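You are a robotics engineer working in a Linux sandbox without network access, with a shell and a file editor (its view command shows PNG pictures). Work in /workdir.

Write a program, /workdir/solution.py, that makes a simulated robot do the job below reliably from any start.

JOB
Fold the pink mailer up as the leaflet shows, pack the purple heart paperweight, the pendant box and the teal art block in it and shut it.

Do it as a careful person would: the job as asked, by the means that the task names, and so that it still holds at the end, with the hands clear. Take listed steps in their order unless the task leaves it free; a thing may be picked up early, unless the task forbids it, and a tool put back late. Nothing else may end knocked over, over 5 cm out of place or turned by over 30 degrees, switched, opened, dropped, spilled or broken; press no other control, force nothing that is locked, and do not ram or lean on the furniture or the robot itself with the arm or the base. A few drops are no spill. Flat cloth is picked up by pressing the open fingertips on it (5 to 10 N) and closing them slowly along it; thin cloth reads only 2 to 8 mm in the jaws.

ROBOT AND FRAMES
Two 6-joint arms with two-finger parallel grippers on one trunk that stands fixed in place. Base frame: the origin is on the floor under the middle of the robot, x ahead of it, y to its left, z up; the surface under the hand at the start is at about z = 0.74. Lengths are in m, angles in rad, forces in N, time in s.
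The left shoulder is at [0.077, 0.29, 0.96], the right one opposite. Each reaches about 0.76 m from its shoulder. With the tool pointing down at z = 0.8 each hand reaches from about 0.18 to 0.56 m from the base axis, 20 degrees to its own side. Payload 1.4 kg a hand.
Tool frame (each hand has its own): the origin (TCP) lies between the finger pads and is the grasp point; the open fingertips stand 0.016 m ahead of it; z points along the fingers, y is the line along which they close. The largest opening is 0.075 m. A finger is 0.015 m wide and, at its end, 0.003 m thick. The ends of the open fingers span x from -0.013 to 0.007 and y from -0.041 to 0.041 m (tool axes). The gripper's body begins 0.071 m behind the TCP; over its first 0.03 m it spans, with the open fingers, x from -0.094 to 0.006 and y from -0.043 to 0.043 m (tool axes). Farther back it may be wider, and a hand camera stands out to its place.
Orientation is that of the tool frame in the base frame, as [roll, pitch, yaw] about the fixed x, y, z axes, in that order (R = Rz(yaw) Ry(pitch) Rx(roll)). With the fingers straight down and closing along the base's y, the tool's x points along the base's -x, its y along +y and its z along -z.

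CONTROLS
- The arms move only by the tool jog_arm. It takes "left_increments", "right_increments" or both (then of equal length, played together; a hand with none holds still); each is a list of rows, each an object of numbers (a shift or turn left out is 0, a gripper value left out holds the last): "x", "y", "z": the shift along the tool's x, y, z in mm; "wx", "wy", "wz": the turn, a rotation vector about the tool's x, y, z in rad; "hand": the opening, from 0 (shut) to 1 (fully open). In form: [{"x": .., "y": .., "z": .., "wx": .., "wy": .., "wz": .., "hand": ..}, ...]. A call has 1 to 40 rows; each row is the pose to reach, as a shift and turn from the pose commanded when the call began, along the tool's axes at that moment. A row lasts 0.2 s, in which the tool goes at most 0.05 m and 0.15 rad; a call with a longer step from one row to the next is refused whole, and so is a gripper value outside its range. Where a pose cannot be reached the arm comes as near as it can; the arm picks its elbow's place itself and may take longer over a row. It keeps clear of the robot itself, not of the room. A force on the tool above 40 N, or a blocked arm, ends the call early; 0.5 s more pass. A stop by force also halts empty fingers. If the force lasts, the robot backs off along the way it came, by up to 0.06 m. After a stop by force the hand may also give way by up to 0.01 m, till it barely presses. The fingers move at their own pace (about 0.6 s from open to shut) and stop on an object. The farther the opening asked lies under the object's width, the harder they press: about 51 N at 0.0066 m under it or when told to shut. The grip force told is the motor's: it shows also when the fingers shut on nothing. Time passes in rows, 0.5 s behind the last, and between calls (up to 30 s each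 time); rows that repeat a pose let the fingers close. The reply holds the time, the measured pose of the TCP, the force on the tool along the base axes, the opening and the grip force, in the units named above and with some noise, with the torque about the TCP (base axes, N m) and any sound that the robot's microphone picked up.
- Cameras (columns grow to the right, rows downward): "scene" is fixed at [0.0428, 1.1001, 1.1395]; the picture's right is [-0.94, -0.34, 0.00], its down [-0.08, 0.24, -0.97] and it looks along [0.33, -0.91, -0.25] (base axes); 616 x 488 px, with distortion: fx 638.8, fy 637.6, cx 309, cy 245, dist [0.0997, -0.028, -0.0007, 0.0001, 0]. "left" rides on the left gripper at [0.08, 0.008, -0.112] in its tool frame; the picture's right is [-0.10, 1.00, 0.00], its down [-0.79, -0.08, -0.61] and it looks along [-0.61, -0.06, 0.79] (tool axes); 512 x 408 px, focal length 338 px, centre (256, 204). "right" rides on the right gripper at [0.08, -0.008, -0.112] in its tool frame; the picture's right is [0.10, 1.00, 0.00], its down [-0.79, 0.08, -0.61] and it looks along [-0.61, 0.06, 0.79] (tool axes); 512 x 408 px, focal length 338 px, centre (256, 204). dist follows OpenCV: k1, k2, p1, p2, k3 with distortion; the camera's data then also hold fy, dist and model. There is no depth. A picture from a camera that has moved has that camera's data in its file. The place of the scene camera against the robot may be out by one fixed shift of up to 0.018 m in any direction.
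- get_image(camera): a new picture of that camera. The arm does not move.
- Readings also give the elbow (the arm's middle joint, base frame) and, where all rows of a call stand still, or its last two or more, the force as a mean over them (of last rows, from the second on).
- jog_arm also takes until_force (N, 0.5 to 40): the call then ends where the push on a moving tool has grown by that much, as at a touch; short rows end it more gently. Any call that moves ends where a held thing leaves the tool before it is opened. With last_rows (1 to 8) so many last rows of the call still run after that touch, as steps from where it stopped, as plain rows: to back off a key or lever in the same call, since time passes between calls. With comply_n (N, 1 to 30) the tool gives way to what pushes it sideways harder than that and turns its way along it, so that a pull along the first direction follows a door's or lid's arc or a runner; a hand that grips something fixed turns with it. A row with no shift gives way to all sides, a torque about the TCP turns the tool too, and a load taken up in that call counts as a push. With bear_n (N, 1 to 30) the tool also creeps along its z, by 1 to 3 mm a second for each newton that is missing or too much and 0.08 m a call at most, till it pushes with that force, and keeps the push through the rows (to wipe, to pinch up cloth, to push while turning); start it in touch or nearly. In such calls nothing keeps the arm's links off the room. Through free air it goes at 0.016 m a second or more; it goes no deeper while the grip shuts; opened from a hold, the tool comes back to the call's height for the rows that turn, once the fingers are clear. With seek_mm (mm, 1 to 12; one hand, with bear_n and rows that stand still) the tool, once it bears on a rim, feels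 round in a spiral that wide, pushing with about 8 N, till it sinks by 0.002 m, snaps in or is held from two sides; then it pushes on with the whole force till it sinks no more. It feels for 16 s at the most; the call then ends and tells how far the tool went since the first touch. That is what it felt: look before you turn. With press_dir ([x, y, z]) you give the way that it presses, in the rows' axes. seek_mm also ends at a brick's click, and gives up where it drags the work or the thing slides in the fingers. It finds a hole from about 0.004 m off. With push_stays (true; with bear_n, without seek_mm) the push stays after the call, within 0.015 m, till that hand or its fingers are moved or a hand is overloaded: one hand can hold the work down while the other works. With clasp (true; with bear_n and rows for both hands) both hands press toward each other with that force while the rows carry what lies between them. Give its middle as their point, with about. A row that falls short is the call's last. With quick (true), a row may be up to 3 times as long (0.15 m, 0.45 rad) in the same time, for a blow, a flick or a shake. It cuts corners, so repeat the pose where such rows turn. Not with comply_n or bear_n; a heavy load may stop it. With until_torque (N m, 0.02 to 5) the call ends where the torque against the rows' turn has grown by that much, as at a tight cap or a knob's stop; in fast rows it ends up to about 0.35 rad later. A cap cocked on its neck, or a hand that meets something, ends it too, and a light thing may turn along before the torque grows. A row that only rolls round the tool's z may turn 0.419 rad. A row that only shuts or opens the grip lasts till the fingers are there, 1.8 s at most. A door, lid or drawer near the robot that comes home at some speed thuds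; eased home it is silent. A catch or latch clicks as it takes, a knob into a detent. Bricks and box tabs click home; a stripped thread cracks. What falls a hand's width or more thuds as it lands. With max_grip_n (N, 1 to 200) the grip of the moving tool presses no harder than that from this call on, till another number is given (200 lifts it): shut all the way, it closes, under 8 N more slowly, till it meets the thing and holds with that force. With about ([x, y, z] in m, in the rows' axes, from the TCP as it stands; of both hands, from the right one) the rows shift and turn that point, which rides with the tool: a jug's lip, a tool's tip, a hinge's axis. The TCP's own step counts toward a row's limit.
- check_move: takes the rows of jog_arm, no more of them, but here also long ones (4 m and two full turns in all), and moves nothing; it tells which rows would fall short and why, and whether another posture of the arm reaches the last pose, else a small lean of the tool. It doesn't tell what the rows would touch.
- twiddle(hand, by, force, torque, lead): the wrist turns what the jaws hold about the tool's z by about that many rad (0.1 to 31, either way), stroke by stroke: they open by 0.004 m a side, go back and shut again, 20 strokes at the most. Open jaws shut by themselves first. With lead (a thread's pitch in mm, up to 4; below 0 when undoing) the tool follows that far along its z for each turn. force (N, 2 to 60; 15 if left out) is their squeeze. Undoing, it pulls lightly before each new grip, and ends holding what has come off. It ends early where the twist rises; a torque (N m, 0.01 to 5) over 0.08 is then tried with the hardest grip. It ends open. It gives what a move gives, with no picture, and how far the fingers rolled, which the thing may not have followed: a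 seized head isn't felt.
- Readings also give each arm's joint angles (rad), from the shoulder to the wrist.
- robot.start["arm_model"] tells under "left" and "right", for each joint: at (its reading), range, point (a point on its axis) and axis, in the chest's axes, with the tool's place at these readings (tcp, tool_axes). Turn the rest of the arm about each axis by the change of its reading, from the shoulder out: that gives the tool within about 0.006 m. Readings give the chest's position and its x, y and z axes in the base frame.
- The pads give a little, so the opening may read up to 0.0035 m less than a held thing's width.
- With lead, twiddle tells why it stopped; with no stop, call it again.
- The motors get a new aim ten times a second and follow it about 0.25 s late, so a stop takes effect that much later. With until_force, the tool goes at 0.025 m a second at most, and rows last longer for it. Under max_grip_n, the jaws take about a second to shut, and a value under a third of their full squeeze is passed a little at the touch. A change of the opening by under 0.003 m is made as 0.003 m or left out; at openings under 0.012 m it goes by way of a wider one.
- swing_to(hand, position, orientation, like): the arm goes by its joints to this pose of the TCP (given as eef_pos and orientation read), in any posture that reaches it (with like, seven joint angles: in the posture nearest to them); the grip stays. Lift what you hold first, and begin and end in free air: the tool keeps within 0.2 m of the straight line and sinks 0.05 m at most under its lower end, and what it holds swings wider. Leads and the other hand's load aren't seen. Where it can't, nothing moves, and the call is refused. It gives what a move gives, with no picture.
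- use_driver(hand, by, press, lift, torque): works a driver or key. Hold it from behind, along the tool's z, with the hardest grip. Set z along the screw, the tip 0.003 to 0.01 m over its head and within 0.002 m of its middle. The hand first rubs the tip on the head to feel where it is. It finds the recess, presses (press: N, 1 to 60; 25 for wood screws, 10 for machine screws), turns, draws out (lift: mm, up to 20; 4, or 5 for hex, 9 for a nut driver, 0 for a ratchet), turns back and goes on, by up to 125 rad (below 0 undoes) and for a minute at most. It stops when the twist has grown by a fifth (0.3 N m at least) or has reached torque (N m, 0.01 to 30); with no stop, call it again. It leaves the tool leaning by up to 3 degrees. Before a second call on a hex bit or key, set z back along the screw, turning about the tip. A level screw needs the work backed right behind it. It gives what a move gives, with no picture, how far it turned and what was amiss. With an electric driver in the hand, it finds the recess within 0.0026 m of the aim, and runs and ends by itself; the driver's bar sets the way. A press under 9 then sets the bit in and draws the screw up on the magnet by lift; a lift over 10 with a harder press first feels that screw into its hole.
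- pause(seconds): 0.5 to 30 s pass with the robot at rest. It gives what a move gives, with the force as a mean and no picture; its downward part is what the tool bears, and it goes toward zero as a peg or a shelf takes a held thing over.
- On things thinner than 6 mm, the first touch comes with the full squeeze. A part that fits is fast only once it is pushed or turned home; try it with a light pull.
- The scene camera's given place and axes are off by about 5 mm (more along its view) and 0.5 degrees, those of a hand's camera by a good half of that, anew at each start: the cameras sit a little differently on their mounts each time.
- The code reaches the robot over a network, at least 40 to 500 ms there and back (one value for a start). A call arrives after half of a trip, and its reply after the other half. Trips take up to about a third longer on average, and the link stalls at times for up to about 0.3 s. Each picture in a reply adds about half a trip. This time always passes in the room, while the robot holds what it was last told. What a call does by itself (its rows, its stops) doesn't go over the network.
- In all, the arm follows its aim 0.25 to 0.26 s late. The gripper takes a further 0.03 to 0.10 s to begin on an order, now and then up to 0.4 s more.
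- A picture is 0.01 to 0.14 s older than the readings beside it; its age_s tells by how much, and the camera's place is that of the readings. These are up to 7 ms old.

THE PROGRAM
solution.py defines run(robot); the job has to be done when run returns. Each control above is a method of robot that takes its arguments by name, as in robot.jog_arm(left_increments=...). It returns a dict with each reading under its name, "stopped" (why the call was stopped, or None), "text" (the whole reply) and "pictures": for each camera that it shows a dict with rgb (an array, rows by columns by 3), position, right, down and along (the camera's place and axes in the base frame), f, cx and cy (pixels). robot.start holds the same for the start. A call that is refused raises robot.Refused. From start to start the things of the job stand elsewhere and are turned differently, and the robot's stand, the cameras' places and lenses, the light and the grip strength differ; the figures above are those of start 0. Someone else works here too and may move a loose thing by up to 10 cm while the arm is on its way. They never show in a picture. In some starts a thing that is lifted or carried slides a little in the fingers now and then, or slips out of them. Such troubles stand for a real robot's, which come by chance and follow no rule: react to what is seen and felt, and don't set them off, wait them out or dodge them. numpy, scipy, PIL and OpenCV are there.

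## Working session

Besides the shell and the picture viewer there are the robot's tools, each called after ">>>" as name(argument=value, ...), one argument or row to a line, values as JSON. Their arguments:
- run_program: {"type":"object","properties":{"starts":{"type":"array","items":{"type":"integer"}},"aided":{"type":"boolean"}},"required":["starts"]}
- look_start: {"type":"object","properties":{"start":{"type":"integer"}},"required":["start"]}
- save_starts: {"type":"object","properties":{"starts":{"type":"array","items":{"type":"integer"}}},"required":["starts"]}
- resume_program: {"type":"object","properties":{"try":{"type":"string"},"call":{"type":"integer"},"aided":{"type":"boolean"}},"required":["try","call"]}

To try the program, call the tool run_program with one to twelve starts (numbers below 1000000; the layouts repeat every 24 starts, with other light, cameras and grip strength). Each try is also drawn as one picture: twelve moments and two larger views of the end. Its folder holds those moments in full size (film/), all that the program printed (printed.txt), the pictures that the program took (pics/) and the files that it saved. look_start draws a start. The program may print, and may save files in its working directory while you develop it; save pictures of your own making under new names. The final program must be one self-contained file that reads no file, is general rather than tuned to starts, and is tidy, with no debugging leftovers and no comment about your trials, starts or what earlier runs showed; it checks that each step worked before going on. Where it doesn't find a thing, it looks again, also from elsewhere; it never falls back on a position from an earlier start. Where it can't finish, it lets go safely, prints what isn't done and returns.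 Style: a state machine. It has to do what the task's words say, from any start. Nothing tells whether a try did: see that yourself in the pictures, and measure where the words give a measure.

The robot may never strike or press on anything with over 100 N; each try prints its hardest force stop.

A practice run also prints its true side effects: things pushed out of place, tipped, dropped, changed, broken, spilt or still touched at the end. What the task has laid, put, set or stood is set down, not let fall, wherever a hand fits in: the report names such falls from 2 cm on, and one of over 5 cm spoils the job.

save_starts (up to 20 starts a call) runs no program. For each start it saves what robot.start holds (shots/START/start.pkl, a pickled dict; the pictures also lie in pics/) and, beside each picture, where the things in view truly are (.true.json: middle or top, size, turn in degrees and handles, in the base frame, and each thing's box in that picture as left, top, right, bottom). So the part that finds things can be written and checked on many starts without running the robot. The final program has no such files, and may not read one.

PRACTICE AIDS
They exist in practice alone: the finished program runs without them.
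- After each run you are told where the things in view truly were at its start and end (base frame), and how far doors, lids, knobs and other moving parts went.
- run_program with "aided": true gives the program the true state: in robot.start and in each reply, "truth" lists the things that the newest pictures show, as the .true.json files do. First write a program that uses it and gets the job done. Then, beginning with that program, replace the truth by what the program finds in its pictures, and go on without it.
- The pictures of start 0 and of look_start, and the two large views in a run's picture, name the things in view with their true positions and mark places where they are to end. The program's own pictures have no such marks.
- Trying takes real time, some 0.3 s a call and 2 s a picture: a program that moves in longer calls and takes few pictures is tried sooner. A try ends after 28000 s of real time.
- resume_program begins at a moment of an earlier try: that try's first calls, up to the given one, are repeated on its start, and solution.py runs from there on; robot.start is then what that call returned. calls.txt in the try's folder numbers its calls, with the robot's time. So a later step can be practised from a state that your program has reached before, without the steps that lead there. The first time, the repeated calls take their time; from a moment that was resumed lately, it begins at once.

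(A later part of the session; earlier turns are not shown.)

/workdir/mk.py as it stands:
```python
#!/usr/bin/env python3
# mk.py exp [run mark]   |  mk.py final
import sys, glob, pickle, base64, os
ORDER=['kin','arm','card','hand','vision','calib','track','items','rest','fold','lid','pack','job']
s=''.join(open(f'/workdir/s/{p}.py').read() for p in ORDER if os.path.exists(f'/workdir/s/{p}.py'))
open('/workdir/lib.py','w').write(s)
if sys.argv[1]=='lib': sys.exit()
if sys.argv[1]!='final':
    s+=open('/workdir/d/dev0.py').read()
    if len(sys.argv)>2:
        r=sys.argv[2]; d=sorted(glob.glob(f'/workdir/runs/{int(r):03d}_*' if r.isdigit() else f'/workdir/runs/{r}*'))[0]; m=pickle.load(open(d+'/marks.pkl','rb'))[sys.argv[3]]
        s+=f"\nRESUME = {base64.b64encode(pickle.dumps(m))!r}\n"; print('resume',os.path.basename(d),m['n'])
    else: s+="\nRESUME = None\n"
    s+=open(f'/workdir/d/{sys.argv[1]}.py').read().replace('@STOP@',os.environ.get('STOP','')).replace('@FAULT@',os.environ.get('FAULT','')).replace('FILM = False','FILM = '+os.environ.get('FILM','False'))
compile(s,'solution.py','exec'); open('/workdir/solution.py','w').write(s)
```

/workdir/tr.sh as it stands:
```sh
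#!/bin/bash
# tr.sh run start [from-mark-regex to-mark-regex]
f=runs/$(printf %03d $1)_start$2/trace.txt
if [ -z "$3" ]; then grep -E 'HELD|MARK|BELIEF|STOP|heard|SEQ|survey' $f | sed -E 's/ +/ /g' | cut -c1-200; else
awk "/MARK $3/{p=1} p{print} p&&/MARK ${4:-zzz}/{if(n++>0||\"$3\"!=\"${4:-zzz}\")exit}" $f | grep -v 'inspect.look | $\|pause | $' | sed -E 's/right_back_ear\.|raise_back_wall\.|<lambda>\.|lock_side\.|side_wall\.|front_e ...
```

```bash
cd /workdir; ./tr.sh 81 5 | grep -v BELIEF; W=150 ./tr.sh 81 5 tucklid1 end | head -50; W=150 ./tr.sh 81 5 pack_pendant1 pack_teal1 | grep -E 'pick|set_down'
```

```text
MARK pack_heart1 381
 # HELD purp tilt 24 corr [-2. 0. 1.9]
 # HELD placed {'purp': [-24, -20, 12, 0]}
MARK pack_pendant1 401
 # HELD pend tilt 45 corr [-1.4 5.2 2.2]
 # HELD placed {'purp': [-26, -19, 12, 0], 'pend': [23, 26, 11, 1]}
MARK pack_teal1 421
 # HELD teal tilt 20 corr [ 0.3 -0.1 -0.4]
 # HELD placed {'purp': [-26, -19, 12, 0], 'pend': [23, 26, 11, 1], 'teal': [25, -22, 11, 0]}
MARK find_things_to_pack2 441
MARK right_wing1 448
MARK left_wing1 471
MARK tuck_flap1 494
MARK tuck_lid1 512
MARK press_lid_home1 526
MARK end 535
SEQ pack_heart pack_pendant pack_teal find_things_to_pack right_wing left_wing tuck_flap tuck_lid press_lid_home
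 407 762 pack.carry._dpick.pick | |l [-187 187 7] d[ 0 -1 3] g74.9/0 F4
 408 764 pack.carry._dpick.pick | |l [-187 188 5] d[ 0 -1 4] g74.5/0 F16
 409 765 pack.carry._dpick.pick | |l [-189 187 6] d[3 0 0] g74.9/0 F2
 410 767 carry._dpick.pick.grip pend=(600, 198, 750, -77.0, 0) | |l [-192 188 8] d[0 1 1] g53.2/39 F0
 413 778 pack.carry._dsd.set_down pend=(429, -15, 755, -2.0, 1) | |l [23 26 9] d[-1 0 0] g53.2/40 F1
 414 779 pack.carry._dsd.set_down pend=(434, -15, 751, -2.0, 1) | |l [23 33 6] d[-1 0 1] g53.2/40 F1
 415 780 _dsd.set_down.release.grip | M=409,9,-92,t0 |l [23 33 6] d[-1 0 1] g61.9/0 F1
 416 782 carry._dsd.set_down.release | |l [25 12 23] d[ 1 0 -3] g61.9/0 F3
 417 783 carry._dsd.set_down.release | |l [ 24 -44 81] d[ 0 1 -1] g61.9/0 F2
```

```bash
cd /workdir; W=150 ./tr.sh 81 5 tuck_lid1 end | head -50; ./py mk.py j1
```

```text
MARK tuck_lid1 512
 513 985 borne_on | |r [ 84 -14 86] d[ 0 -2 2] g59.8/0 F2
 514 987 borne_on | |r [ 84 -13 64] d[ 0 -1 0] g59.8/0 F2
 515 988 borne_on.bear | |r [ 82 -15 64] d[-2 -3 0] g59.8/0 F15
 516 989 borne_on.bear | |r [ 83 -15 64] d[-1 -3 0] g59.8/0 F17
 517 993 shut | M=408,6,-92,t0 |l [ 1 51 183] d[1 1 1] g49.0/0 F1
 518 1001 shut | lid=67 tL=93 tuck=112 |l [ 1 -28 81] d[1 1 1] g33.9/1 F3
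 519 1003 borne_on purp=(403, 36, 751, -50.0, 0) pend=(445, -18, 751, -5.0, 0) teal=(397, -15, 751, -95.0, 0) | tuck=104 M=421,8,-95,t0 |r [136 -32 13
 520 1006 shut purp=(397, 37, 751, -49.0, 0) pend=(439, -16, 751, -4.0, 0) teal=(391, -14, 751, -94.0, 0) | lid=92 tuck=88 M=414,10,-94,t0 |l [ -2 -52
 521 1007 shut | |l [ -2 -51 54] d[-2 4 -1] g68.6/0 F6
 522 1008 shut | |l [-74 -61 104] d[-1 1 -3] g68.3/0 F1
 523 1011 inspect.rest | |r [173 -56 214] d[-1 1 -1] g74.5/0 F2
 524 1014 inspect.rest | |l [-155 -65 215] d[1 1 0] g74.9/0 F3
 # BELIEF [408. 10. -94.] front=94 tuck=111 topR=79 innerR=100 wingR=100 front earL=86 back earL=97 topL=77 innerL=110 wingL=94 tip=0 [[387, 36, -130,
MARK press_lid_home1 526
 527 1024 press_lid | |l [ 0 -33 92] d[0 3 0] g0.3/0 F1
 528 1026 press_lid | |l [ -2 -37 62] d[-2 -1 0] g0.3/0 F1
 529 1028 press_lid.bear | |l [ -5 -39 58] d[-5 -3 -4] g0.7/1 F5
 530 1029 press_lid.bear | |l [ -4 -39 58] d[-4 -3 -4] g0.7/0 F10
 531 1030 press_lid | |l [ -1 -36 109] d[-1 0 -3] g0.3/0 F1
 532 1031 inspect.rest | |r [178 -54 215] d[-1 1 0] g74.5/0 F1
 533 1034 inspect.rest | |l [-150 -77 215] d[1 0 0] g74.5/0 F1
 # BELIEF [409. 10. -94.] front=94 lid=94 tuck=112 topR=79 innerR=100 wingR=100 front earL=86 back earL=97 topL=77 innerL=110 wingL=94 tip=0 [[387, 36
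MARK end 535
```

>>> run_program(
  starts=[10,11,12,13,14,15,16,17],
  aided=true,
)

```text
start 10: the program ran to its end; ended at 864 s after 435 calls; force stops 1, the hardest at 46 N; side effects: none; picture: runs/082_start10/film.png
truly, at the start (base frame, m): pink mailer middle [0.396, 0.032, 0.741], turned -100.0 degrees; purple heart paperweight middle [0.354, 0.285, 0.748], turned -174.0 degrees; pink mailer inside top [0.4, 0.031, 0.743], turned -100.0 degrees; pendant box middle [0.57, 0.257, 0.748], turned 92.0 degrees; teal art block middle [0.346, -0.35, 0.748], turned -103.0 degrees; pink mailer left front ear middle [0.337, 0.151, 0.741], turned to -0.0 degrees (shut 90.0, open 0.0); pink mailer right front ear middle [0.3, -0.06, 0.741], turned to -0.0 degrees (shut 90.0, open 0.0); pink mailer right wall top middle [0.371, -0.116, 0.741], turned to -0.0 degrees (shut 90.0, open 0.0); pink mailer right inner wall middle [0.365, -0.147, 0.741], turned to -0.0 degrees (shut 90.0, open 0.0); pink mailer front wall middle [0.317, 0.046, 0.741], turned to 0.0 degrees (shut 90.0, open 0.0); pink mailer right outer wall middle [0.376, -0.084, 0.741], turned to -0.0 degrees (shut 90.0, open 0.0); pink mailer left outer wall middle [0.416, 0.148, 0.741], turned to -0.0 degrees (shut 90.0, open 0.0); pink mailer left wall top middle [0.422, 0.18, 0.741], turned to -0.0 degrees (shut 90.0, open 0.0); pink mailer left inner wall middle [0.427, 0.211, 0.741], turned to -0.0 degrees (shut 90.0, open 0.0); pink mailer right back ear middle [0.456, -0.087, 0.741], turned to 0.0 degrees (shut 90.0, open 0.0); pink mailer left back ear middle [0.493, 0.124, 0.741], turned to 0.0 degrees (shut 90.0, open 0.0)
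truly, at the end (base frame, m): pink mailer middle [0.4, 0.002, 0.741], turned -90.0 degrees; purple heart paperweight middle [0.477, 0.314, 0.748], turned -136.0 degrees; pink mailer inside top [0.404, 0.002, 0.743], turned -90.0 degrees; pendant box middle [0.593, 0.255, 0.748], turned 109.0 degrees; teal art block middle [0.346, -0.35, 0.748], turned -103.0 degrees; pink mailer left inner wall middle [0.401, 0.183, 0.742], turned to -0.1 degrees (shut 90.0, open 0.0); pink mailer right wall top middle [0.4, -0.124, 0.79], turned to 25.4 degrees (shut 90.0, open 0.0); pink mailer right inner wall middle [0.4, -0.098, 0.803], turned to 83.5 degrees (shut 90.0, open 0.0); pink mailer left wall top middle [0.401, 0.151, 0.742], turned to 0.2 degrees (shut 90.0, open 0.0); pink mailer right outer wall middle [0.4, -0.105, 0.764], turned to 50.9 degrees (shut 90.0, open 0.0); pink mailer right front ear middle [0.367, -0.081, 0.771], turned to 94.3 degrees (shut 90.0, open 0.0); pink mailer left front ear middle [0.368, 0.085, 0.771], turned to 93.7 degrees (shut 90.0, open 0.0); pink mailer left outer wall middle [0.401, 0.119, 0.742], turned to 0.2 degrees (shut 90.0, open 0.0); pink mailer right back ear middle [0.455, -0.087, 0.777], turned to 80.4 degrees (shut 90.0, open 0.0); pink mailer left back ear middle [0.456, 0.085, 0.777], turned to 92.9 degrees (shut 90.0, open 0.0); pink mailer right lid wing middle [0.528, -0.097, 0.818], turned to 0.3 degrees (shut 90.0, open 0.0)
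truly, parts that move: pink mailer left front ear turns from 90 (shut) to 0 (open) degrees: -0 at the start, -10.6 to 157.9 on the way, 93.7 at the end; pink mailer right front ear turns from 90 (shut) to 0 (open) degrees: -0 at the start, -10.6 to 158.2 on the way, 94.3 at the end; pink mailer right wall top turns from 90 (shut) to 0 (open) degrees: -0 at the start, -10.4 to 60.4 on the way, 25.4 at the end; pink mailer right inner wall turns from 90 (shut) to 0 (open) degrees: -0 at the start, -0 to 140.2 on the way, 83.5 at the end; pink mailer front wall turns from 90 (shut) to 0 (open) degrees: 0 at the start, 0 to 139.9 on the way, 83.3 at the end; pink mailer right outer wall turns from 90 (shut) to 0 (open) degrees: -0 at the start, -0 to 90.5 on the way, 50.9 at the end; pink mailer left outer wall turns from 90 (shut) to 0 (open) degrees: -0 at the start, -0.1 to 6.1 on the way, 0.2 at the end; pink mailer left wall top turns from 90 (shut) to 0 (open) degrees: -0 at the start, -0 to 0.5 on the way, 0.2 at the end
STOP 274 lock_side.side_wall.roll stopped in row 18 (right hand): the force on the tool passed its limit at 46 N (the readin
Trying to roll the right side wall over: stopped in row 18 (right hand): the force on the tool passed its limit at 46 N (the readings are from after the stop); the commanded pose is now the measured one
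Trying to roll the right side wall over: the side wall does not close up
STOP 327 withdraw.free stopped in row 4 (right hand): the held thing left the tool; the commanded pose is now the
Stopped: could not roll the right side wall over. Not done: roll the right side wall over; roll the left side wall over; pack the purple heart paperweight; pack the pendant box; pack the teal art block; fold the right wing in; fold the left wing in; fold the tuck flap; tuck the lid in; press the lid home

start 11: the program ran to its end; ended at 862 s after 458 calls; force stops 2, the hardest at 46 N; side effects: none; picture: runs/082_start11/film.png
truly, at the start (base frame, m): pink mailer middle [0.415, 0.026, 0.741], turned -115.0 degrees; purple heart paperweight middle [0.614, 0.151, 0.748], turned 90.0 degrees; pink mailer inside top [0.418, 0.024, 0.743], turned -115.0 degrees; pendant box middle [0.395, 0.258, 0.748], turned -3.0 degrees; teal art block middle [0.414, -0.309, 0.748], turned -152.0 degrees; pink mailer right wall top middle [0.351, -0.11, 0.741], turned to -0.0 degrees (shut 90.0, open 0.0); pink mailer right inner wall middle [0.338, -0.138, 0.741], turned to -0.0 degrees (shut 90.0, open 0.0); pink mailer right outer wall middle [0.365, -0.081, 0.741], turned to -0.0 degrees (shut 90.0, open 0.0); pink mailer left front ear middle [0.388, 0.157, 0.741], turned to -0.0 degrees (shut 90.0, open 0.0); pink mailer right front ear middle [0.298, -0.038, 0.741], turned to -0.0 degrees (shut 90.0, open 0.0); pink mailer right back ear middle [0.441, -0.105, 0.741], turned to 0.0 degrees (shut 90.0, open 0.0); pink mailer front wall middle [0.342, 0.06, 0.741], turned to 0.0 degrees (shut 90.0, open 0.0); pink mailer left outer wall middle [0.464, 0.132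, 0.741], turned to -0.0 degrees (shut 90.0, open 0.0); pink mailer left wall top middle [0.478, 0.162, 0.741], turned to -0.0 degrees (shut 90.0, open 0.0); pink mailer left inner wall middle [0.491, 0.19, 0.741], turned to -0.0 degrees (shut 90.0, open 0.0); pink mailer back wall middle [0.488, -0.008, 0.741], turned to -0.0 degrees (shut 90.0, open 0.0)
truly, at the end (base frame, m): pink mailer middle [0.413, 0.005, 0.742], turned -92.0 degrees; purple heart paperweight middle [0.51, 0.3, 0.748], turned 134.0 degrees; pink mailer inside top [0.417, 0.005, 0.743], turned -92.0 degrees; pendant box middle [0.601, 0.266, 0.748], turned -4.0 degrees; teal art block middle [0.408, -0.352, 0.748], turned 171.0 degrees; gold paste cup middle [0.41, 0.49, 0.768], turned -40.0 degrees; pink mailer right wall top middle [0.408, -0.12, 0.79], turned to 34.2 degrees (shut 90.0, open 0.0); pink mailer left inner wall middle [0.42, 0.186, 0.742], turned to 0.0 degrees (shut 90.0, open 0.0); small riser cup middle [0.493, 0.49, 0.76], turned -20.0 degrees; pink mailer right inner wall middle [0.409, -0.094, 0.804], turned to 72.5 degrees (shut 90.0, open 0.0); pink mailer left wall top middle [0.419, 0.155, 0.742], turned to 0.3 degrees (shut 90.0, open 0.0); pink mailer right outer wall middle [0.409, -0.101, 0.764], turned to 51.2 degrees (shut 90.0, open 0.0); pink mailer right front ear middle [0.376, -0.076, 0.773], turned to 94.6 degrees (shut 90.0, open 0.0); pink mailer left front ear middle [0.382, 0.09, 0.773], turned to 93.9 degrees (shut 90.0, open 0.0); pink mailer left outer wall middle [0.418, 0.123, 0.742], turned to -0.0 degrees (shut 90.0, open 0.0); pink mailer right back ear middle [0.465, -0.085, 0.777], turned to 81.0 degrees (shut 90.0, open 0.0)
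truly, parts that move: pink mailer right wall top turns from 90 (shut) to 0 (open) degrees: -0 at the start, -0 to 61.7 on the way, 34.2 at the end; pink mailer right inner wall turns from 90 (shut) to 0 (open) degrees: -0 at the start, -0 to 124.2 on the way, 72.5 at the end; pink mailer right outer wall turns from 90 (shut) to 0 (open) degrees: -0 at the start, -0 to 90.5 on the way, 51.2 at the end; pink mailer left front ear turns from 90 (shut) to 0 (open) degrees: -0 at the start, -5.8 to 158 on the way, 93.9 at the end; pink mailer right front ear turns from 90 (shut) to 0 (open) degrees: -0 at the start, -5.8 to 158.6 on the way, 94.6 at the end; pink mailer right back ear turns from 90 (shut) to 0 (open) degrees: 0 at the start, -0.1 to 136.7 on the way, 81 at the end; pink mailer front wall turns from 90 (shut) to 0 (open) degrees: 0 at the start, 0 to 137.6 on the way, 80.1 at the end; pink mailer left outer wall turns from 90 (shut) to 0 (open) degrees: -0 at the start, -0.1 to 6.1 on the way, -0 at the end
STOP 305 lock_side.side_wall.roll stopped in row 18 (right hand): the force on the tool passed its limit at 46 N (the readin
Trying to roll the right side wall over: stopped in row 18 (right hand): the force on the tool passed its limit at 46 N (the readings are from after the stop); the commanded pose is now the measured one
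STOP 343 lock_side.side_wall.roll stopped in row 18 (right hand): the force on the tool passed its limit at 45 N (the readin
Trying to roll the right side wall over: stopped in row 18 (right hand): the force on the tool passed its limit at 45 N (the readings are from after the stop); the commanded pose is now the measured one
STOP 369 lock_side.side_wall.roll stopped in row 19 (right hand): the held thing left the tool; the commanded pose is now th
Stopped: could not roll the right side wall over. Not done: roll the right side wall over; roll the left side wall over; pack the purple heart paperweight; pack the pendant box; pack the teal art block; fold the right wing in; fold the left wing in; fold the tuck flap; tuck the lid in; press the lid home

start 12: the program ran to its end; ended at 621 s after 323 calls; force stops 0; side effects: none; picture: runs/082_start12/film.png
truly, at the start (base frame, m): pink mailer middle [0.408, -0.047, 0.741], turned -93.0 degrees; purple heart paperweight middle [0.336, 0.128, 0.748], turned -157.0 degrees; pink mailer inside top [0.412, -0.048, 0.743], turned -93.0 degrees; pendant box middle [0.608, 0.159, 0.748], turned -143.0 degrees; teal art block middle [0.394, -0.347, 0.748], turned -40.0 degrees; pink mailer left front ear middle [0.336, 0.064, 0.741], turned to -0.0 degrees (shut 90.0, open 0.0); pink mailer right front ear middle [0.323, -0.15, 0.741], turned to -0.0 degrees (shut 90.0, open 0.0); pink mailer left wall top middle [0.417, 0.102, 0.741], turned to -0.0 degrees (shut 90.0, open 0.0); pink mailer left outer wall middle [0.415, 0.07, 0.741], turned to -0.0 degrees (shut 90.0, open 0.0); pink mailer left inner wall middle [0.419, 0.134, 0.741], turned to -0.0 degrees (shut 90.0, open 0.0); pink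 mailer front wall middle [0.328, -0.043, 0.741], turned to 0.0 degrees (shut 90.0, open 0.0); pink mailer right outer wall middle [0.402, -0.165, 0.741], turned to -0.0 degrees (shut 90.0, open 0.0); pink mailer right wall top middle [0.4, -0.197, 0.741], turned to -0.0 degrees (shut 90.0, open 0.0); pink mailer right inner wall middle [0.398, -0.228, 0.741], turned to -0.0 degrees (shut 90.0, open 0.0); pink mailer left back ear middle [0.493, 0.055, 0.741], turned to 0.0 degrees (shut 90.0, open 0.0); pink mailer right back ear middle [0.481, -0.159, 0.741], turned to 0.0 degrees (shut 90.0, open 0.0)
truly, at the end (base frame, m): pink mailer middle [0.419, -0.011, 0.742], turned -94.0 degrees; purple heart paperweight middle [0.512, 0.235, 0.748], turned -52.0 degrees; pink mailer inside top [0.423, -0.011, 0.743], turned -94.0 degrees; pendant box middle [0.7, 0.19, 0.748], turned -141.0 degrees; teal art block middle [0.394, -0.347, 0.748], turned -40.0 degrees; small riser cup middle [0.41, 0.525, 0.76], turned -90.0 degrees; pink mailer right inner wall middle [0.406, -0.191, 0.742], turned to -0.0 degrees (shut 90.0, open 0.0); pink mailer left inner wall middle [0.432, 0.17, 0.742], turned to 0.3 degrees (shut 90.0, open 0.0); pink mailer right wall top middle [0.409, -0.16, 0.742], turned to -0.0 degrees (shut 90.0, open 0.0); pink mailer left wall top middle [0.43, 0.139, 0.742], turned to 0.6 degrees (shut 90.0, open 0.0); pink mailer right front ear middle [0.381, -0.091, 0.771], turned to 94.4 degrees (shut 90.0, open 0.0); pink mailer right outer wall middle [0.411, -0.128, 0.742], turned to 0.2 degrees (shut 90.0, open 0.0); pink mailer left front ear middle [0.393, 0.075, 0.771], turned to 94.1 degrees (shut 90.0, open 0.0); pink mailer left outer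 wall middle [0.428, 0.107, 0.742], turned to 0.3 degrees (shut 90.0, open 0.0); red paste cup middle [0.576, 0.44, 0.768], turned -90.0 degrees; pink mailer right back ear middle [0.474, -0.103, 0.776], turned to 80.7 degrees (shut 90.0, open 0.0)
truly, parts that move: pink mailer left front ear turns from 90 (shut) to 0 (open) degrees: -0 at the start, -12.5 to 157.6 on the way, 94.1 at the end; pink mailer right front ear turns from 90 (shut) to 0 (open) degrees: -0 at the start, -12.5 to 158.1 on the way, 94.4 at the end; pink mailer left wall top turns from 90 (shut) to 0 (open) degrees: -0 at the start, -0.4 to 0.8 on the way, 0.6 at the end; pink mailer left outer wall turns from 90 (shut) to 0 (open) degrees: -0 at the start, -0.1 to 0.5 on the way, 0.3 at the end; pink mailer left inner wall turns from 90 (shut) to 0 (open) degrees: -0 at the start, -0 to 0.6 on the way, 0.3 at the end; pink mailer front wall turns from 90 (shut) to 0 (open) degrees: 0 at the start, 0 to 140.8 on the way, 83.9 at the end; pink mailer right outer wall turns from 90 (shut) to 0 (open) degrees: -0 at the start, -0 to 0.4 on the way, 0.2 at the end; pink mailer right wall top turns from 90 (shut) to 0 (open) degrees: -0 at the start, -0 to -0 on the way, -0 at the end
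Trying to move the pendant box out of the way: the fingers did not close on the pendant box
Trying to roll the right side wall over: the left hand cannot reach [0.494 0.078 0.833]
Trying to roll the right side wall over: the left hand cannot reach [0.494 0.077 0.833]
Trying to roll the right side wall over: the left hand cannot reach [0.494 0.078 0.833]
Trying to roll the right side wall over: the left hand cannot reach [0.494 0.076 0.833]
Stopped: could not roll the right side wall over. Not done: roll the right side wall over; roll the left side wall over; pack the purple heart paperweight; pack the pendant box; pack the teal art block; fold the right wing in; fold the left wing in; fold the tuck flap; tuck the lid in; press the lid home

start 13: the program ran to its end; ended at 796 s after 400 calls; force stops 0; side effects: none; picture: runs/082_start13/film.png
truly, at the start (base frame, m): pink mailer middle [0.361, -0.119, 0.741], turned -74.0 degrees; purple heart paperweight middle [0.356, 0.189, 0.748], turned 20.0 degrees; pink mailer inside top [0.365, -0.118, 0.743], turned -74.0 degrees; pendant box middle [0.706, 0.13, 0.748], turned -39.0 degrees; teal art block middle [0.351, -0.415, 0.748], turned -125.0 degrees; pink mailer right front ear middle [0.315, -0.244, 0.741], turned to -0.0 degrees (shut 90.0, open 0.0); pink mailer right outer wall middle [0.394, -0.232, 0.741], turned to -0.0 degrees (shut 90.0, open 0.0); pink mailer right wall top middle [0.403, -0.263, 0.741], turned to -0.0 degrees (shut 90.0, open 0.0); pink mailer front wall middle [0.284, -0.141, 0.741], turned to 0.0 degrees (shut 90.0, open 0.0); pink mailer left inner wall middle [0.31, 0.055, 0.741], turned to -0.0 degrees (shut 90.0, open 0.0); pink mailer right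 inner wall middle [0.411, -0.293, 0.741], turned to -0.0 degrees (shut 90.0, open 0.0); pink mailer left wall top middle [0.319, 0.025, 0.741], turned to -0.0 degrees (shut 90.0, open 0.0); pink mailer left outer wall middle [0.328, -0.006, 0.741], turned to -0.0 degrees (shut 90.0, open 0.0); pink mailer left front ear middle [0.255, -0.038, 0.741], turned to -0.0 degrees (shut 90.0, open 0.0); pink mailer right back ear middle [0.467, -0.2, 0.741], turned to 0.0 degrees (shut 90.0, open 0.0); pink mailer back wall middle [0.438, -0.097, 0.741], turned to -0.0 degrees (shut 90.0, open 0.0)
truly, at the end (base frame, m): pink mailer middle [0.407, 0.003, 0.741], turned -91.0 degrees; purple heart paperweight middle [0.395, 0.028, 0.751], turned 44.0 degrees; pink mailer inside top [0.411, 0.003, 0.743], turned -91.0 degrees; pendant box middle [0.706, 0.13, 0.748], turned -39.0 degrees; teal art block middle [0.351, -0.415, 0.748], turned -125.0 degrees; red paste cup middle [0.526, 0.44, 0.768], turned -90.0 degrees; pink mailer left lid wing middle [0.461, 0.1, 0.85], turned to 0.1 degrees (shut 90.0, open 0.0); pink mailer right lid wing middle [0.459, -0.096, 0.85], turned to 0.1 degrees (shut 90.0, open 0.0); pink mailer left wall top middle [0.408, 0.088, 0.8], turned to 84.2 degrees (shut 90.0, open 0.0); pink mailer right wall top middle [0.406, -0.083, 0.8], turned to 79.1 degrees (shut 90.0, open 0.0); pink mailer left outer wall middle [0.408, 0.091, 0.771], turned to 89.5 degrees (shut 90.0, open 0.0); pink mailer right outer wall middle [0.406, -0.086, 0.771], turned to 89.6 degrees (shut 90.0, open 0.0); pink mailer right inner wall middle [0.406, -0.079, 0.773], turned to 100.0 degrees (shut 90.0, open 0.0); pink mailer tuck flap middle [0.461, 0.002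, 0.925], turned to -0.0 degrees (shut 90.0, open 0.0); pink mailer front wall middle [0.355, 0.003, 0.77], turned to 89.2 degrees (shut 90.0, open 0.0); pink mailer lid middle [0.46, 0.002, 0.849], turned to -0.6 degrees (shut 90.0, open 0.0)
truly, parts that move: pink mailer right front ear turns from 90 (shut) to 0 (open) degrees: -0 at the start, -9.2 to 159.8 on the way, 89.5 at the end; pink mailer right outer wall turns from 90 (shut) to 0 (open) degrees: -0 at the start, -0 to 90.3 on the way, 89.6 at the end; pink mailer right wall top turns from 90 (shut) to 0 (open) degrees: -0 at the start, -0 to 80.8 on the way, 79.1 at the end; pink mailer front wall turns from 90 (shut) to 0 (open) degrees: 0 at the start, 0 to 139.2 on the way, 89.2 at the end; pink mailer left inner wall turns from 90 (shut) to 0 (open) degrees: -0 at the start, -0 to 110.7 on the way, 95.1 at the end; pink mailer right inner wall turns from 90 (shut) to 0 (open) degrees: -0 at the start, -0 to 110.6 on the way, 100 at the end; pink mailer left wall top turns from 90 (shut) to 0 (open) degrees: -0 at the start, -0 to 87.5 on the way, 84.2 at the end; pink mailer left outer wall turns from 90 (shut) to 0 (open) degrees: -0 at the start, -0 to 90.2 on the way, 89.5 at the end
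Trying to move the pendant box out of the way: no way to move the pendant box
STOP 273 lock_side.side_wall.roll stopped in row 19 (right hand): the held thing left the tool; the commanded pose is now th
Trying to pack the pendant box: no way to move the pendant box
Trying to pack the pendant box: no way to move the pendant box
Trying to pack the pendant box: no way to move the pendant box
Trying to pack the pendant box: no way to move the pendant box
Trying to pack the pendant box: no way to move the pendant box
Trying to pack the pendant box: no way to move the pendant box
Stopped: could not pack the pendant box. Not done: pack the pendant box; pack the teal art block; fold the right wing in; fold the left wing in; fold the tuck flap; tuck the lid in; press the lid home

start 14: the program ran to its end; ended at 1020 s after 533 calls; force stops 0; side effects: none; picture: runs/082_start14/film.png
truly, at the start (base frame, m): pink mailer middle [0.467, 0.013, 0.741], turned 123.0 degrees; purple heart paperweight middle [0.429, 0.232, 0.748], turned -171.0 degrees; pink mailer inside top [0.463, 0.011, 0.743], turned 123.0 degrees; pendant box middle [0.684, 0.107, 0.748], turned 132.0 degrees; teal art block middle [0.471, -0.484, 0.748], turned 168.0 degrees; pink mailer left lid wing middle [0.385, -0.156, 0.741], turned to 0.0 degrees (shut 90.0, open 0.0); pink mailer right back ear middle [0.342, 0.061, 0.741], turned to 0.0 degrees (shut 90.0, open 0.0); pink mailer right inner wall middle [0.369, 0.166, 0.741], turned to 0.0 degrees (shut 90.0, open 0.0); pink mailer right wall top middle [0.386, 0.139, 0.741], turned to -0.0 degrees (shut 90.0, open 0.0); pink mailer right outer wall middle [0.403, 0.112, 0.741], turned to -0.0 degrees (shut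 90.0, open 0.0); pink mailer lid middle [0.332, -0.073, 0.741], turned to -0.0 degrees (shut 90.0, open 0.0); pink mailer tuck flap middle [0.269, -0.113, 0.741], turned to -0.0 degrees (shut 90.0, open 0.0); pink mailer left back ear middle [0.458, -0.12, 0.741], turned to 0.0 degrees (shut 90.0, open 0.0); pink mailer right lid wing middle [0.279, 0.009, 0.741], turned to 0.0 degrees (shut 90.0, open 0.0); pink mailer back wall middle [0.399, -0.03, 0.741], turned to -0.0 degrees (shut 90.0, open 0.0); pink mailer right front ear middle [0.475, 0.146, 0.741], turned to -0.0 degrees (shut 90.0, open 0.0)
truly, at the end (base frame, m): pink mailer left wall top middle [0.419, 0.089, 0.799], turned to 94.2 degrees (shut 90.0, open 0.0); pink mailer right wall top middle [0.423, -0.082, 0.799], turned to 94.8 degrees (shut 90.0, open 0.0); pink mailer left outer wall middle [0.419, 0.092, 0.771], turned to 89.5 degrees (shut 90.0, open 0.0); pink mailer left lid wing middle [0.421, 0.077, 0.776], turned to 98.4 degrees (shut 90.0, open 0.0); pink mailer left inner wall middle [0.42, 0.085, 0.771], turned to 85.0 degrees (shut 90.0, open 0.0); pink mailer right outer wall middle [0.424, -0.085, 0.771], turned to 89.5 degrees (shut 90.0, open 0.0); pink mailer right lid wing middle [0.424, -0.071, 0.776], turned to 97.0 degrees (shut 90.0, open 0.0); pink mailer right inner wall middle [0.423, -0.078, 0.771], turned to 84.4 degrees (shut 90.0, open 0.0); pink mailer lid middle [0.422, 0.003, 0.797], turned to 91.5 degrees (shut 90.0, open 0.0); pink mailer front wall middle [0.37, 0.002, 0.77], turned to 89.3 degrees (shut 90.0, open 0.0); pink mailer tuck flap middle [0.373, 0.002, 0.769], turned to 88.0 degrees (shut 90.0, open 0.0); pink mailer back wall middle [0.472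, 0.005, 0.771], turned to 91.2 degrees (shut 90.0, open 0.0); gold paste cup middle [0.41, 0.39, 0.768], turned -40.0 degrees; small riser cup middle [0.493, 0.39, 0.76], turned -20.0 degrees; small riser cup middle [0.41, 0.475, 0.76], turned -90.0 degrees; red paste cup middle [0.576, 0.39, 0.768], turned -90.0 degrees
truly, parts that move: pink mailer left lid wing turns from 90 (shut) to 0 (open) degrees: 0 at the start, -0.7 to 172 on the way, 98.4 at the end; pink mailer right back ear turns from 90 (shut) to 0 (open) degrees: 0 at the start, -0.1 to 136.4 on the way, 89.4 at the end; pink mailer right inner wall turns from 90 (shut) to 0 (open) degrees: 0 at the start, 0 to 112 on the way, 84.4 at the end; pink mailer right wall top turns from 90 (shut) to 0 (open) degrees: -0 at the start, -0.1 to 95.3 on the way, 94.8 at the end; pink mailer right outer wall turns from 90 (shut) to 0 (open) degrees: -0 at the start, -0 to 90.3 on the way, 89.5 at the end; pink mailer lid turns from 90 (shut) to 0 (open) degrees: -0 at the start, -27.4 to 91.5 on the way, 91.5 at the end; pink mailer tuck flap turns from 90 (shut) to 0 (open) degrees: -0 at the start, -0 to 116 on the way, 88 at the end; pink mailer left back ear turns from 90 (shut) to 0 (open) degrees: 0 at the start, 0 to 168.9 on the way, 89.5 at the end
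The mailer is folded, packed and shut.

start 15: the program ran to its end; ended at 803 s after 473 calls; force stops 1, the hardest at 40 N; side effects: none; picture: runs/082_start15/film.png
truly, at the start (base frame, m): pink mailer middle [0.413, -0.051, 0.741], turned -73.0 degrees; purple heart paperweight middle [0.583, 0.201, 0.748], turned 102.0 degrees; pink mailer inside top [0.416, -0.05, 0.743], turned -73.0 degrees; pendant box middle [0.479, 0.228, 0.748], turned 121.0 degrees; teal art block middle [0.503, -0.333, 0.748], turned 84.0 degrees; pink mailer left inner wall middle [0.36, 0.122, 0.741], turned to -0.0 degrees (shut 90.0, open 0.0); pink mailer left wall top middle [0.369, 0.092, 0.741], turned to -0.0 degrees (shut 90.0, open 0.0); pink mailer left outer wall middle [0.379, 0.061, 0.741], turned to -0.0 degrees (shut 90.0, open 0.0); pink mailer front wall middle [0.336, -0.075, 0.741], turned to 0.0 degrees (shut 90.0, open 0.0); pink mailer right front ear middle [0.368, -0.177, 0.741], turned to -0.0 degrees (shut 90.0, open 0.0); pink mailer left back ear middle [0.457, 0.074, 0.741], turned to 0.0 degrees (shut 90.0, open 0.0); pink mailer left front ear middle [0.306, 0.029, 0.741], turned to -0.0 degrees (shut 90.0, open 0.0); pink mailer right outer wall middle [0.447, -0.164, 0.741], turned to -0.0 degrees (shut 90.0, open 0.0); pink mailer right wall top middle [0.456, -0.195, 0.741], turned to -0.0 degrees (shut 90.0, open 0.0); pink mailer left lid wing middle [0.537, 0.089, 0.741], turned to 0.0 degrees (shut 90.0, open 0.0); pink mailer right inner wall middle [0.465, -0.225, 0.741], turned to -0.0 degrees (shut 90.0, open 0.0)
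truly, at the end (base frame, m): pink mailer middle [0.429, 0.016, 0.741], turned -91.0 degrees; purple heart paperweight middle [0.418, 0.054, 0.751], turned 134.0 degrees; pink mailer inside top [0.433, 0.016, 0.743], turned -91.0 degrees; pendant box middle [0.607, 0.284, 0.748], turned 177.0 degrees; teal art block middle [0.503, -0.333, 0.748], turned 84.0 degrees; gold paste cup middle [0.41, 0.49, 0.768], turned -40.0 degrees; small riser cup middle [0.41, 0.575, 0.76], turned -90.0 degrees; small riser cup middle [0.493, 0.49, 0.76], turned -20.0 degrees; pink mailer left lid wing middle [0.484, 0.113, 0.85], turned to 0.1 degrees (shut 90.0, open 0.0); pink mailer left wall top middle [0.431, 0.101, 0.8], turned to 84.7 degrees (shut 90.0, open 0.0); pink mailer right lid wing middle [0.479, -0.084, 0.85], turned to 0.1 degrees (shut 90.0, open 0.0); pink mailer left outer wall middle [0.431, 0.104, 0.771], turned to 89.5 degrees (shut 90.0, open 0.0); silver paste cup middle [0.493, 0.575, 0.768], turned 10.0 degrees; pink mailer right wall top middle [0.427, -0.07, 0.8], turned to 82.4 degrees (shut 90.0, open 0.0); pink mailer left inner wall middle [0.431, 0.097, 0.772], turned to 94.5 degrees (shut 90.0, open 0.0); pink mailer right outer wall middle [0.427, -0.073, 0.771], turned to 89.6 degrees (shut 90.0, open 0.0)
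truly, parts that move: pink mailer left inner wall turns from 90 (shut) to 0 (open) degrees: -0 at the start, -0 to 111.3 on the way, 94.5 at the end; pink mailer left wall top turns from 90 (shut) to 0 (open) degrees: -0 at the start, -0.1 to 90.7 on the way, 84.7 at the end; pink mailer left outer wall turns from 90 (shut) to 0 (open) degrees: -0 at the start, -0 to 90.5 on the way, 89.5 at the end; pink mailer front wall turns from 90 (shut) to 0 (open) degrees: 0 at the start, 0 to 141.2 on the way, 89.3 at the end; pink mailer right front ear turns from 90 (shut) to 0 (open) degrees: -0 at the start, -13.2 to 156.6 on the way, 89.4 at the end; pink mailer left back ear turns from 90 (shut) to 0 (open) degrees: 0 at the start, -0.1 to 161.8 on the way, 89.4 at the end; pink mailer left front ear turns from 90 (shut) to 0 (open) degrees: -0 at the start, -13.2 to 158.8 on the way, 89.4 at the end; pink mailer right outer wall turns from 90 (shut) to 0 (open) degrees: -0 at the start, -0.1 to 90.3 on the way, 89.6 at the end
STOP 115 front_wall.stand_up.pry stopped in row 4 (right hand): the force on the tool passed its limit at 40 N (the reading
Trying to stand the front wall up: stopped in row 4 (right hand): the force on the tool passed its limit at 40 N (the readings are from after the stop); the commanded pose is now the measured one
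Trying to find the things to pack: the left hand cannot reach [0.421 0.11  0.971]
Trying to find the things to pack: the left hand cannot reach [0.419 0.109 0.971]
Trying to find the things to pack: the left hand cannot reach [0.419 0.109 0.971]
Trying to find the things to pack: the left hand cannot reach [0.42  0.109 0.971]
Trying to find the things to pack: the left hand cannot reach [0.42  0.109 0.971]
Trying to find the things to pack: the left hand cannot reach [0.419 0.108 0.971]
Trying to find the things to pack: the left hand cannot reach [0.421 0.109 0.971]
Trying to find the things to pack: the left hand cannot reach [0.42  0.11  0.971]
Trying to find the things to pack: the left hand cannot reach [0.419 0.109 0.971]
Trying to find the things to pack: the left hand cannot reach [0.42  0.109 0.971]
Trying to find the things to pack: the left hand cannot reach [0.42  0.11  0.971]
Trying to find the things to pack: the left hand cannot reach [0.422 0.11  0.971]
Trying to find the things to pack: the left hand cannot reach [0.421 0.109 0.971]
Stopped: could not find the things to pack. Not done: pack the purple heart paperweight; pack the pendant box; pack the teal art block; fold the right wing in; fold the left wing in; fold the tuck flap; tuck the lid in; press the lid home

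start 16: the program ran to its end; ended at 929 s after 513 calls; force stops 0; side effects: none; picture: runs/082_start16/film.png
truly, at the start (base frame, m): pink mailer middle [0.476, -0.124, 0.741], turned -84.0 degrees; purple heart paperweight middle [0.306, 0.204, 0.748], turned 0.0 degrees; pink mailer inside top [0.48, -0.123, 0.743], turned -84.0 degrees; pendant box middle [0.616, 0.105, 0.748], turned -48.0 degrees; teal art block middle [0.392, -0.353, 0.748], turned 131.0 degrees; pink mailer left front ear middle [0.386, -0.025, 0.741], turned to -0.0 degrees (shut 90.0, open 0.0); pink mailer left inner wall middle [0.457, 0.057, 0.741], turned to -0.0 degrees (shut 90.0, open 0.0); pink mailer left wall top middle [0.461, 0.026, 0.741], turned to -0.0 degrees (shut 90.0, open 0.0); pink mailer left outer wall middle [0.464, -0.007, 0.741], turned to -0.0 degrees (shut 90.0, open 0.0); pink mailer front wall middle [0.396, -0.132, 0.741], turned to 0.0 degrees (shut 90.0, open 0.0); pink mailer right front ear middle [0.408, -0.239, 0.741], turned to -0.0 degrees (shut 90.0, open 0.0); pink mailer left back ear middle [0.544, -0.009, 0.741], turned to 0.0 degrees (shut 90.0, open 0.0); pink mailer right outer wall middle [0.488, -0.24, 0.741], turned to -0.0 degrees (shut 90.0, open 0.0); pink mailer right wall top middle [0.491, -0.273, 0.741], turned to -0.0 degrees (shut 90.0, open 0.0); pink mailer back wall middle [0.556, -0.115, 0.741], turned to -0.0 degrees (shut 90.0, open 0.0); pink mailer right inner wall middle [0.495, -0.304, 0.741], turned to -0.0 degrees (shut 90.0, open 0.0)
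truly, at the end (base frame, m): pink mailer middle [0.419, -0.003, 0.741], turned -90.0 degrees; purple heart paperweight middle [0.399, 0.023, 0.751], turned -43.0 degrees; pink mailer inside top [0.423, -0.003, 0.743], turned -90.0 degrees; pendant box middle [0.605, 0.202, 0.748], turned -75.0 degrees; teal art block middle [0.392, -0.353, 0.748], turned 131.0 degrees; pink mailer left lid wing middle [0.47, 0.095, 0.85], turned to -1.5 degrees (shut 90.0, open 0.0); pink mailer right lid wing middle [0.471, -0.101, 0.85], turned to 0.1 degrees (shut 90.0, open 0.0); pink mailer left wall top middle [0.418, 0.082, 0.8], turned to 83.6 degrees (shut 90.0, open 0.0); pink mailer right wall top middle [0.419, -0.088, 0.799], turned to 93.1 degrees (shut 90.0, open 0.0); pink mailer right front ear middle [0.39, -0.088, 0.769], turned to 89.4 degrees (shut 90.0, open 0.0); pink mailer left outer wall middle [0.418, 0.085, 0.771], turned to 89.5 degrees (shut 90.0, open 0.0); pink mailer right outer wall middle [0.419, -0.092, 0.771], turned to 89.5 degrees (shut 90.0, open 0.0); pink mailer left inner wall middle [0.418, 0.078, 0.772], turned to 95.7 degrees (shut 90.0, open 0.0); pink mailer right inner wall middle [0.419, -0.085, 0.771], turned to 86.2 degrees (shut 90.0, open 0.0); alcohol dropper middle [0.609, 0.44, 0.789], turned -90.0 degrees; pink mailer tuck flap middle [0.47, -0.003, 0.925], turned to 0.3 degrees (shut 90.0, open 0.0)
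truly, parts that move: pink mailer left front ear turns from 90 (shut) to 0 (open) degrees: -0 at the start, -7.8 to 158.6 on the way, 89.4 at the end; pink mailer left inner wall turns from 90 (shut) to 0 (open) degrees: -0 at the start, -0 to 111.2 on the way, 95.7 at the end; pink mailer left wall top turns from 90 (shut) to 0 (open) degrees: -0 at the start, -0 to 88.8 on the way, 83.6 at the end; pink mailer left outer wall turns from 90 (shut) to 0 (open) degrees: -0 at the start, -0.1 to 90.1 on the way, 89.5 at the end; pink mailer front wall turns from 90 (shut) to 0 (open) degrees: 0 at the start, 0 to 138.6 on the way, 89.5 at the end; pink mailer right front ear turns from 90 (shut) to 0 (open) degrees: -0 at the start, -7.8 to 157.3 on the way, 89.4 at the end; pink mailer left back ear turns from 90 (shut) to 0 (open) degrees: 0 at the start, 0 to 165.6 on the way, 89.5 at the end; pink mailer right outer wall turns from 90 (shut) to 0 (open) degrees: -0 at the start, -0 to 90.4 on the way, 89.5 at the end
STOP 269 lock_side.side_wall.roll stopped in row 19 (right hand): the held thing left the tool; the commanded pose is now th
STOP 346 pack.carry stopped in row 20 (left hand): the held thing left the tool; the commanded pose is now the
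Trying to pack the pendant box: stopped in row 20 (left hand): the held thing left the tool; the commanded pose is now the measured one
Trying to pack the pendant box: the pendant box is not where it was
Trying to pack the pendant box: left hand out of reach, approached as far as the arm can: row 3 (row 3: the arm would meet the robot's body; short by 0.017 m and 0.0 rad)
STOP 460 pack.set_aside.carry stopped in row 12 (left hand): the held thing left the tool; the commanded pose is now the
Trying to pack the pendant box: stopped in row 12 (left hand): the held thing left the tool; the commanded pose is now the measured one
Stopped: could not pack the pendant box. Not done: pack the pendant box; pack the teal art block; fold the right wing in; fold the left wing in; fold the tuck flap; tuck the lid in; press the lid home

start 17: the program ran to its end; ended at 383 s after 413 calls; force stops 0; side effects: none; picture: runs/082_start17/film.png
truly, at the start (base frame, m): pink mailer middle [0.477, -0.018, 0.741], turned -67.0 degrees; purple heart paperweight middle [0.341, 0.23, 0.748], turned 125.0 degrees; pink mailer inside top [0.481, -0.017, 0.743], turned -67.0 degrees; pendant box middle [0.494, 0.246, 0.748], turned 69.0 degrees; teal art block middle [0.332, -0.241, 0.748], turned -54.0 degrees; pink mailer front wall middle [0.404, -0.05, 0.741], turned to 0.0 degrees (shut 90.0, open 0.0); pink mailer left front ear middle [0.362, 0.049, 0.741], turned to -0.0 degrees (shut 90.0, open 0.0); pink mailer left inner wall middle [0.406, 0.148, 0.741], turned to -0.0 degrees (shut 90.0, open 0.0); pink mailer right front ear middle [0.447, -0.148, 0.741], turned to -0.0 degrees (shut 90.0, open 0.0); pink mailer left wall top middle [0.418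, 0.119, 0.741], turned to -0.0 degrees (shut 90.0, open 0.0); pink mailer left outer wall middle [0.431, 0.09, 0.741], turned to -0.0 degrees (shut 90.0, open 0.0); pink mailer right outer wall middle [0.524, -0.126, 0.741], turned to -0.0 degrees (shut 90.0, open 0.0); pink mailer left back ear middle [0.507, 0.112, 0.741], turned to 0.0 degrees (shut 90.0, open 0.0); pink mailer right wall top middle [0.537, -0.156, 0.741], turned to -0.0 degrees (shut 90.0, open 0.0); pink mailer back wall middle [0.551, 0.014, 0.741], turned to -0.0 degrees (shut 90.0, open 0.0); pink mailer right inner wall middle [0.549, -0.185, 0.741], turned to -0.0 degrees (shut 90.0, open 0.0)
truly, at the end (base frame, m): pink mailer middle [0.477, -0.018, 0.741], turned -67.0 degrees; purple heart paperweight middle [0.289, 0.17, 0.758], turned 81.0 degrees; pink mailer inside top [0.481, -0.017, 0.743], turned -67.0 degrees; pendant box middle [0.494, 0.246, 0.748], turned 69.0 degrees; teal art block middle [0.332, -0.241, 0.748], turned -54.0 degrees; gold paste cup middle [0.36, 0.44, 0.768], turned -40.0 degrees; small riser cup middle [0.443, 0.44, 0.76], turned -20.0 degrees; red paste cup middle [0.526, 0.44, 0.768], turned -90.0 degrees; pink mailer left inner wall middle [0.406, 0.148, 0.741], turned to -0.0 degrees (shut 90.0, open 0.0); mailer leaflet middle [0.554, -0.525, 0.873], turned -120.0 degrees; pink mailer right front ear middle [0.447, -0.148, 0.741], turned to -0.0 degrees (shut 90.0, open 0.0); pink mailer left wall top middle [0.418, 0.119, 0.741], turned to -0.0 degrees (shut 90.0, open 0.0); pink mailer left outer wall middle [0.431, 0.09, 0.741], turned to -0.0 degrees (shut 90.0, open 0.0); pink mailer left front ear middle [0.362, 0.049, 0.741], turned to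 -0.0 degrees (shut 90.0, open 0.0); pink mailer right inner wall middle [0.549, -0.185, 0.741], turned to -0.0 degrees (shut 90.0, open 0.0); pink mailer front wall middle [0.404, -0.05, 0.741], turned to 0.0 degrees (shut 90.0, open 0.0)
truly, parts that move: pink mailer front wall turns from 90 (shut) to 0 (open) degrees: 0 at the start, 0 to 0 on the way, 0 at the end; pink mailer left front ear turns from 90 (shut) to 0 (open) degrees: -0 at the start, -0 to -0 on the way, -0 at the end; pink mailer left inner wall turns from 90 (shut) to 0 (open) degrees: -0 at the start, -0 to -0 on the way, -0 at the end; pink mailer right front ear turns from 90 (shut) to 0 (open) degrees: -0 at the start, -0 to -0 on the way, -0 at the end; pink mailer left wall top turns from 90 (shut) to 0 (open) degrees: -0 at the start, -0 to -0 on the way, -0 at the end; pink mailer left outer wall turns from 90 (shut) to 0 (open) degrees: -0 at the start, -0 to -0 on the way, -0 at the end; pink mailer right outer wall turns from 90 (shut) to 0 (open) degrees: -0 at the start, -0 to -0 on the way, -0 at the end; pink mailer left back ear turns from 90 (shut) to 0 (open) degrees: 0 at the start, 0 to 0 on the way, 0 at the end
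Trying to move the purple heart paperweight out of the way: the fingers did not close on the purple heart paperweight
Stopped: could not find the things to pack. Not done: stand the front wall up; fold the left back ear in; stand the back wall up; fold the right back ear in; fold the right front ear in; fold the left front ear in; roll the right side wall over; roll the left side wall over; pack the purple heart paperweight; pack the pendant box; pack the teal art block; fold the right wing in; fold the left wing in; fold the tuck flap; tuck the lid in; press the lid home
```

```bash
cd /workdir; for k in 10 11; do W=175 ./tr.sh 82 $k roll_right_side1 roll_right_side2 | grep -E 'BELIEF|roll |turn_back|STOP' | head -12; ./tr.sh 82 $k | grep -B1 'MARK roll_right_side1' | head -1; done; for k in 13 14 15 16; do echo $k; W=175 ./tr.sh 82 $k roll_right_side1 roll_left_side1 | grep -E 'roll ' | tail -2;  W=175 ./tr.sh 82 $k roll_left_side1 pack_heart1 | grep -E 'roll ' | tail -1; done
```

```text
 260 484 ratchet.hold_back_wall.turn_back_wall | B=86 M=409,16,-92,t0 |l [-85 26 36] d[ 0 -2 0] g2.0/52 F5
 262 494 ratchet.drop_back_wall.turn_back_wall | B=46 M=413,16,-93,t0 |l [-86 56 44] d[-1 1 0] g2.0/52 F1
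 268 504 hold_back_wall.turn_back_wall | B=90 M=411,16,-92,t0 |l [-85 24 32] d[ 0 -1 -2] g2.0/52 F5
 269 509 roll | |r [238 -14 15] d[ 1 -2 1] g0.0/40 F2
 270 510 roll | oL=6 beL=88 M=413,18,-91,t6 |l [-92 24 33] d[-3 -1 -2] g2.0/52 F1
 271 511 roll | |r [197 -13 15] d[ 0 -1 1] g0.0/41 F0
 272 513 roll | tR=5 iR=4 oR=8 oL=1 M=411,17,-90,t0 |l [-87 22 32] d[-2 -3 -3] g2.0/52 F11
 273 516 roll | tR=19 iR=11 oR=76 M=411,15,-91,t0 |r [ 92 -14 109] d[ 0 -2 -1] g0.0/40 F2
 274 520 roll | feR=85 iR=4 beR=88 M=412,15,-91,t0 STOP stopped in row 18 (right hand): the force on the tool passed its limit at 46 N (the readings are from after the stop); 
 # BELIEF [ 427. 40. -100.] front=76 back=44 outerR=45 topR=14 front earL=95 tip=44 [[502, 304, -91], [613, 252, 19], [358, -354, 76]] cpu 7
 # BELIEF [ 423. 42. -100.] back=46 back earR=80 outerR=45 topR=13 front earL=84 back earL=96 tip=0 [[502, 304, -91], [613, 252, 19], [358, -354, 76]] cpu 5
 # BELIEF [412. -1. -90.] back=45 front earR=86 back earR=81 outerR=45 innerR=18 front earL=94 back earL=96 tip=0 [[502, 304, -91], [613, 252, 19], [358, -354, 76]] cpu 5
 # BELIEF [424. 11. -93.] front=86 back=36 front earR=94 back earR=79 front earL=97 tip=0 [[502, 304, -91], [613, 252, 19], [358, -354, 76]] cpu 5
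 291 522 ratchet.hold_back_wall.turn_back_wall | B=87 M=425,9,-95,t0 |l [-83 28 38] d[2 2 2] g2.1/58 F12
 293 533 ratchet.drop_back_wall.turn_back_wall | B=48 M=426,9,-95,t0 |l [-84 57 46] d[1 2 2] g2.1/59 F4
 299 543 hold_back_wall.turn_back_wall | B=91 |l [-83 26 35] d[2 1 0] g2.1/59 F6
 300 547 roll | |r [238 -12 14] d[ 2 0 -1] g0.0/45 F1
 301 548 roll | oL=6 beL=88 M=427,11,-94,t6 |l [-91 26 34] d[-1 1 -1] g2.1/59 F1
 302 550 roll | M=428,13,-94,t6 |r [197 -13 13] d[ 1 -1 -1] g0.0/45 F1
 303 551 roll | tR=5 iR=4 oR=8 oL=1 M=427,12,-94,t0 |l [-84 26 35] d[1 1 0] g2.1/59 F8
 304 554 roll | tR=30 iR=14 oR=68 M=426,10,-94,t1 |r [ 93 -12 109] d[ 2 0 -1] g0.0/45 F2
 305 558 roll | tR=23 iR=2 oR=75 feR=84 beR=88 M=427,10,-94,t0 STOP stopped in row 18 (right hand): the force on the tool passed its limit at 46 N (the readings are from after
 # BELIEF [ 429. 29. -101.] front=70 back=48 front earR=82 back earR=80 outerR=40 topR=33 innerR=-12 tip=0 [[511, 290, 180], [608, 261, 87], [409, -359, -10]] cpu 8
 # BELIEF [416. -0. -90.] front=86 back=45 front earR=82 back earR=80 outerR=40 topR=32 innerR=-8 front earL=94 tip=0 [[511, 290, 180], [608, 261, 87], [409, -359, -10]] cpu 5
 # BELIEF [429. 6. -96.] front=86 back=37 front earR=94 back earR=79 front earL=96 tip=0 [[511, 290, 180], [608, 261, 87], [409, -359, -10]] cpu 5
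13
 272 572 roll | oR=80 tR=11 iR=7 M=406,3,-90,t0 |r [ 93 -14 108] d[ 1 -2 -1] g0.0/44 F2
 273 578 roll | feR=89 oR=89 tR=72 iR=98 beR=89 M=408,3,-90,t1 STOP stopped in row 19 (right hand): the held thing left the tool; the commanded pose is now the measured one
 299 635 roll | feL=90 oL=90 iL=76 tL=88 beL=92 M=405,2,-91,t0 |l [-80 -8 27] d[4 4 9] g19.2/12 F20
14
 321 594 roll | iR=6 tR=18 oR=78 M=432,9,-94,t1 |r [ 93 -13 109] d[ 2 -1 -1] g0.0/42 F2
 322 599 roll | beR=90 iR=90 tR=78 oR=90 feR=91 M=432,10,-95,t0 |r [81 -8 22] d[-3 4 5] g17.3/7 F9
 352 662 roll | beL=92 oL=90 tL=91 iL=70 feL=90 M=431,14,-97,t0 |l [-81 -8 26] d[3 4 9] g20.2/19 F21
15
 269 511 roll | oR=82 tR=7 iR=7 |r [ 94 -13 108] d[ 2 -1 -2] g0.0/44 F1
 270 515 roll | feR=90 oR=90 tR=88 iR=76 beR=90 M=425,10,-90,t0 |r [80 -7 25] d[-4 5 8] g19.9/13 F15
 300 575 roll | feL=92 oL=90 tL=91 iL=71 beL=92 M=428,14,-91,t0 |l [-82 -9 27] d[3 3 9] g20.3/17 F18
16
 268 541 roll | oR=83 tR=7 iR=6 M=421,-4,-87,t1 |r [ 94 -15 107] d[ 2 -3 -3] g0.0/41 F1
 269 546 roll | oR=90 tR=78 iR=89 beR=90 M=420,-2,-88,t0 STOP stopped in row 19 (right hand): the held thing left the tool; the commanded pose is now the measured one
 301 615 roll | feL=92 oL=90 iR=86 tL=89 iL=74 beL=92 M=418,0,-90,t0 |l [-80 -7 25] d[5 5 8] g19.8/19 F16
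```

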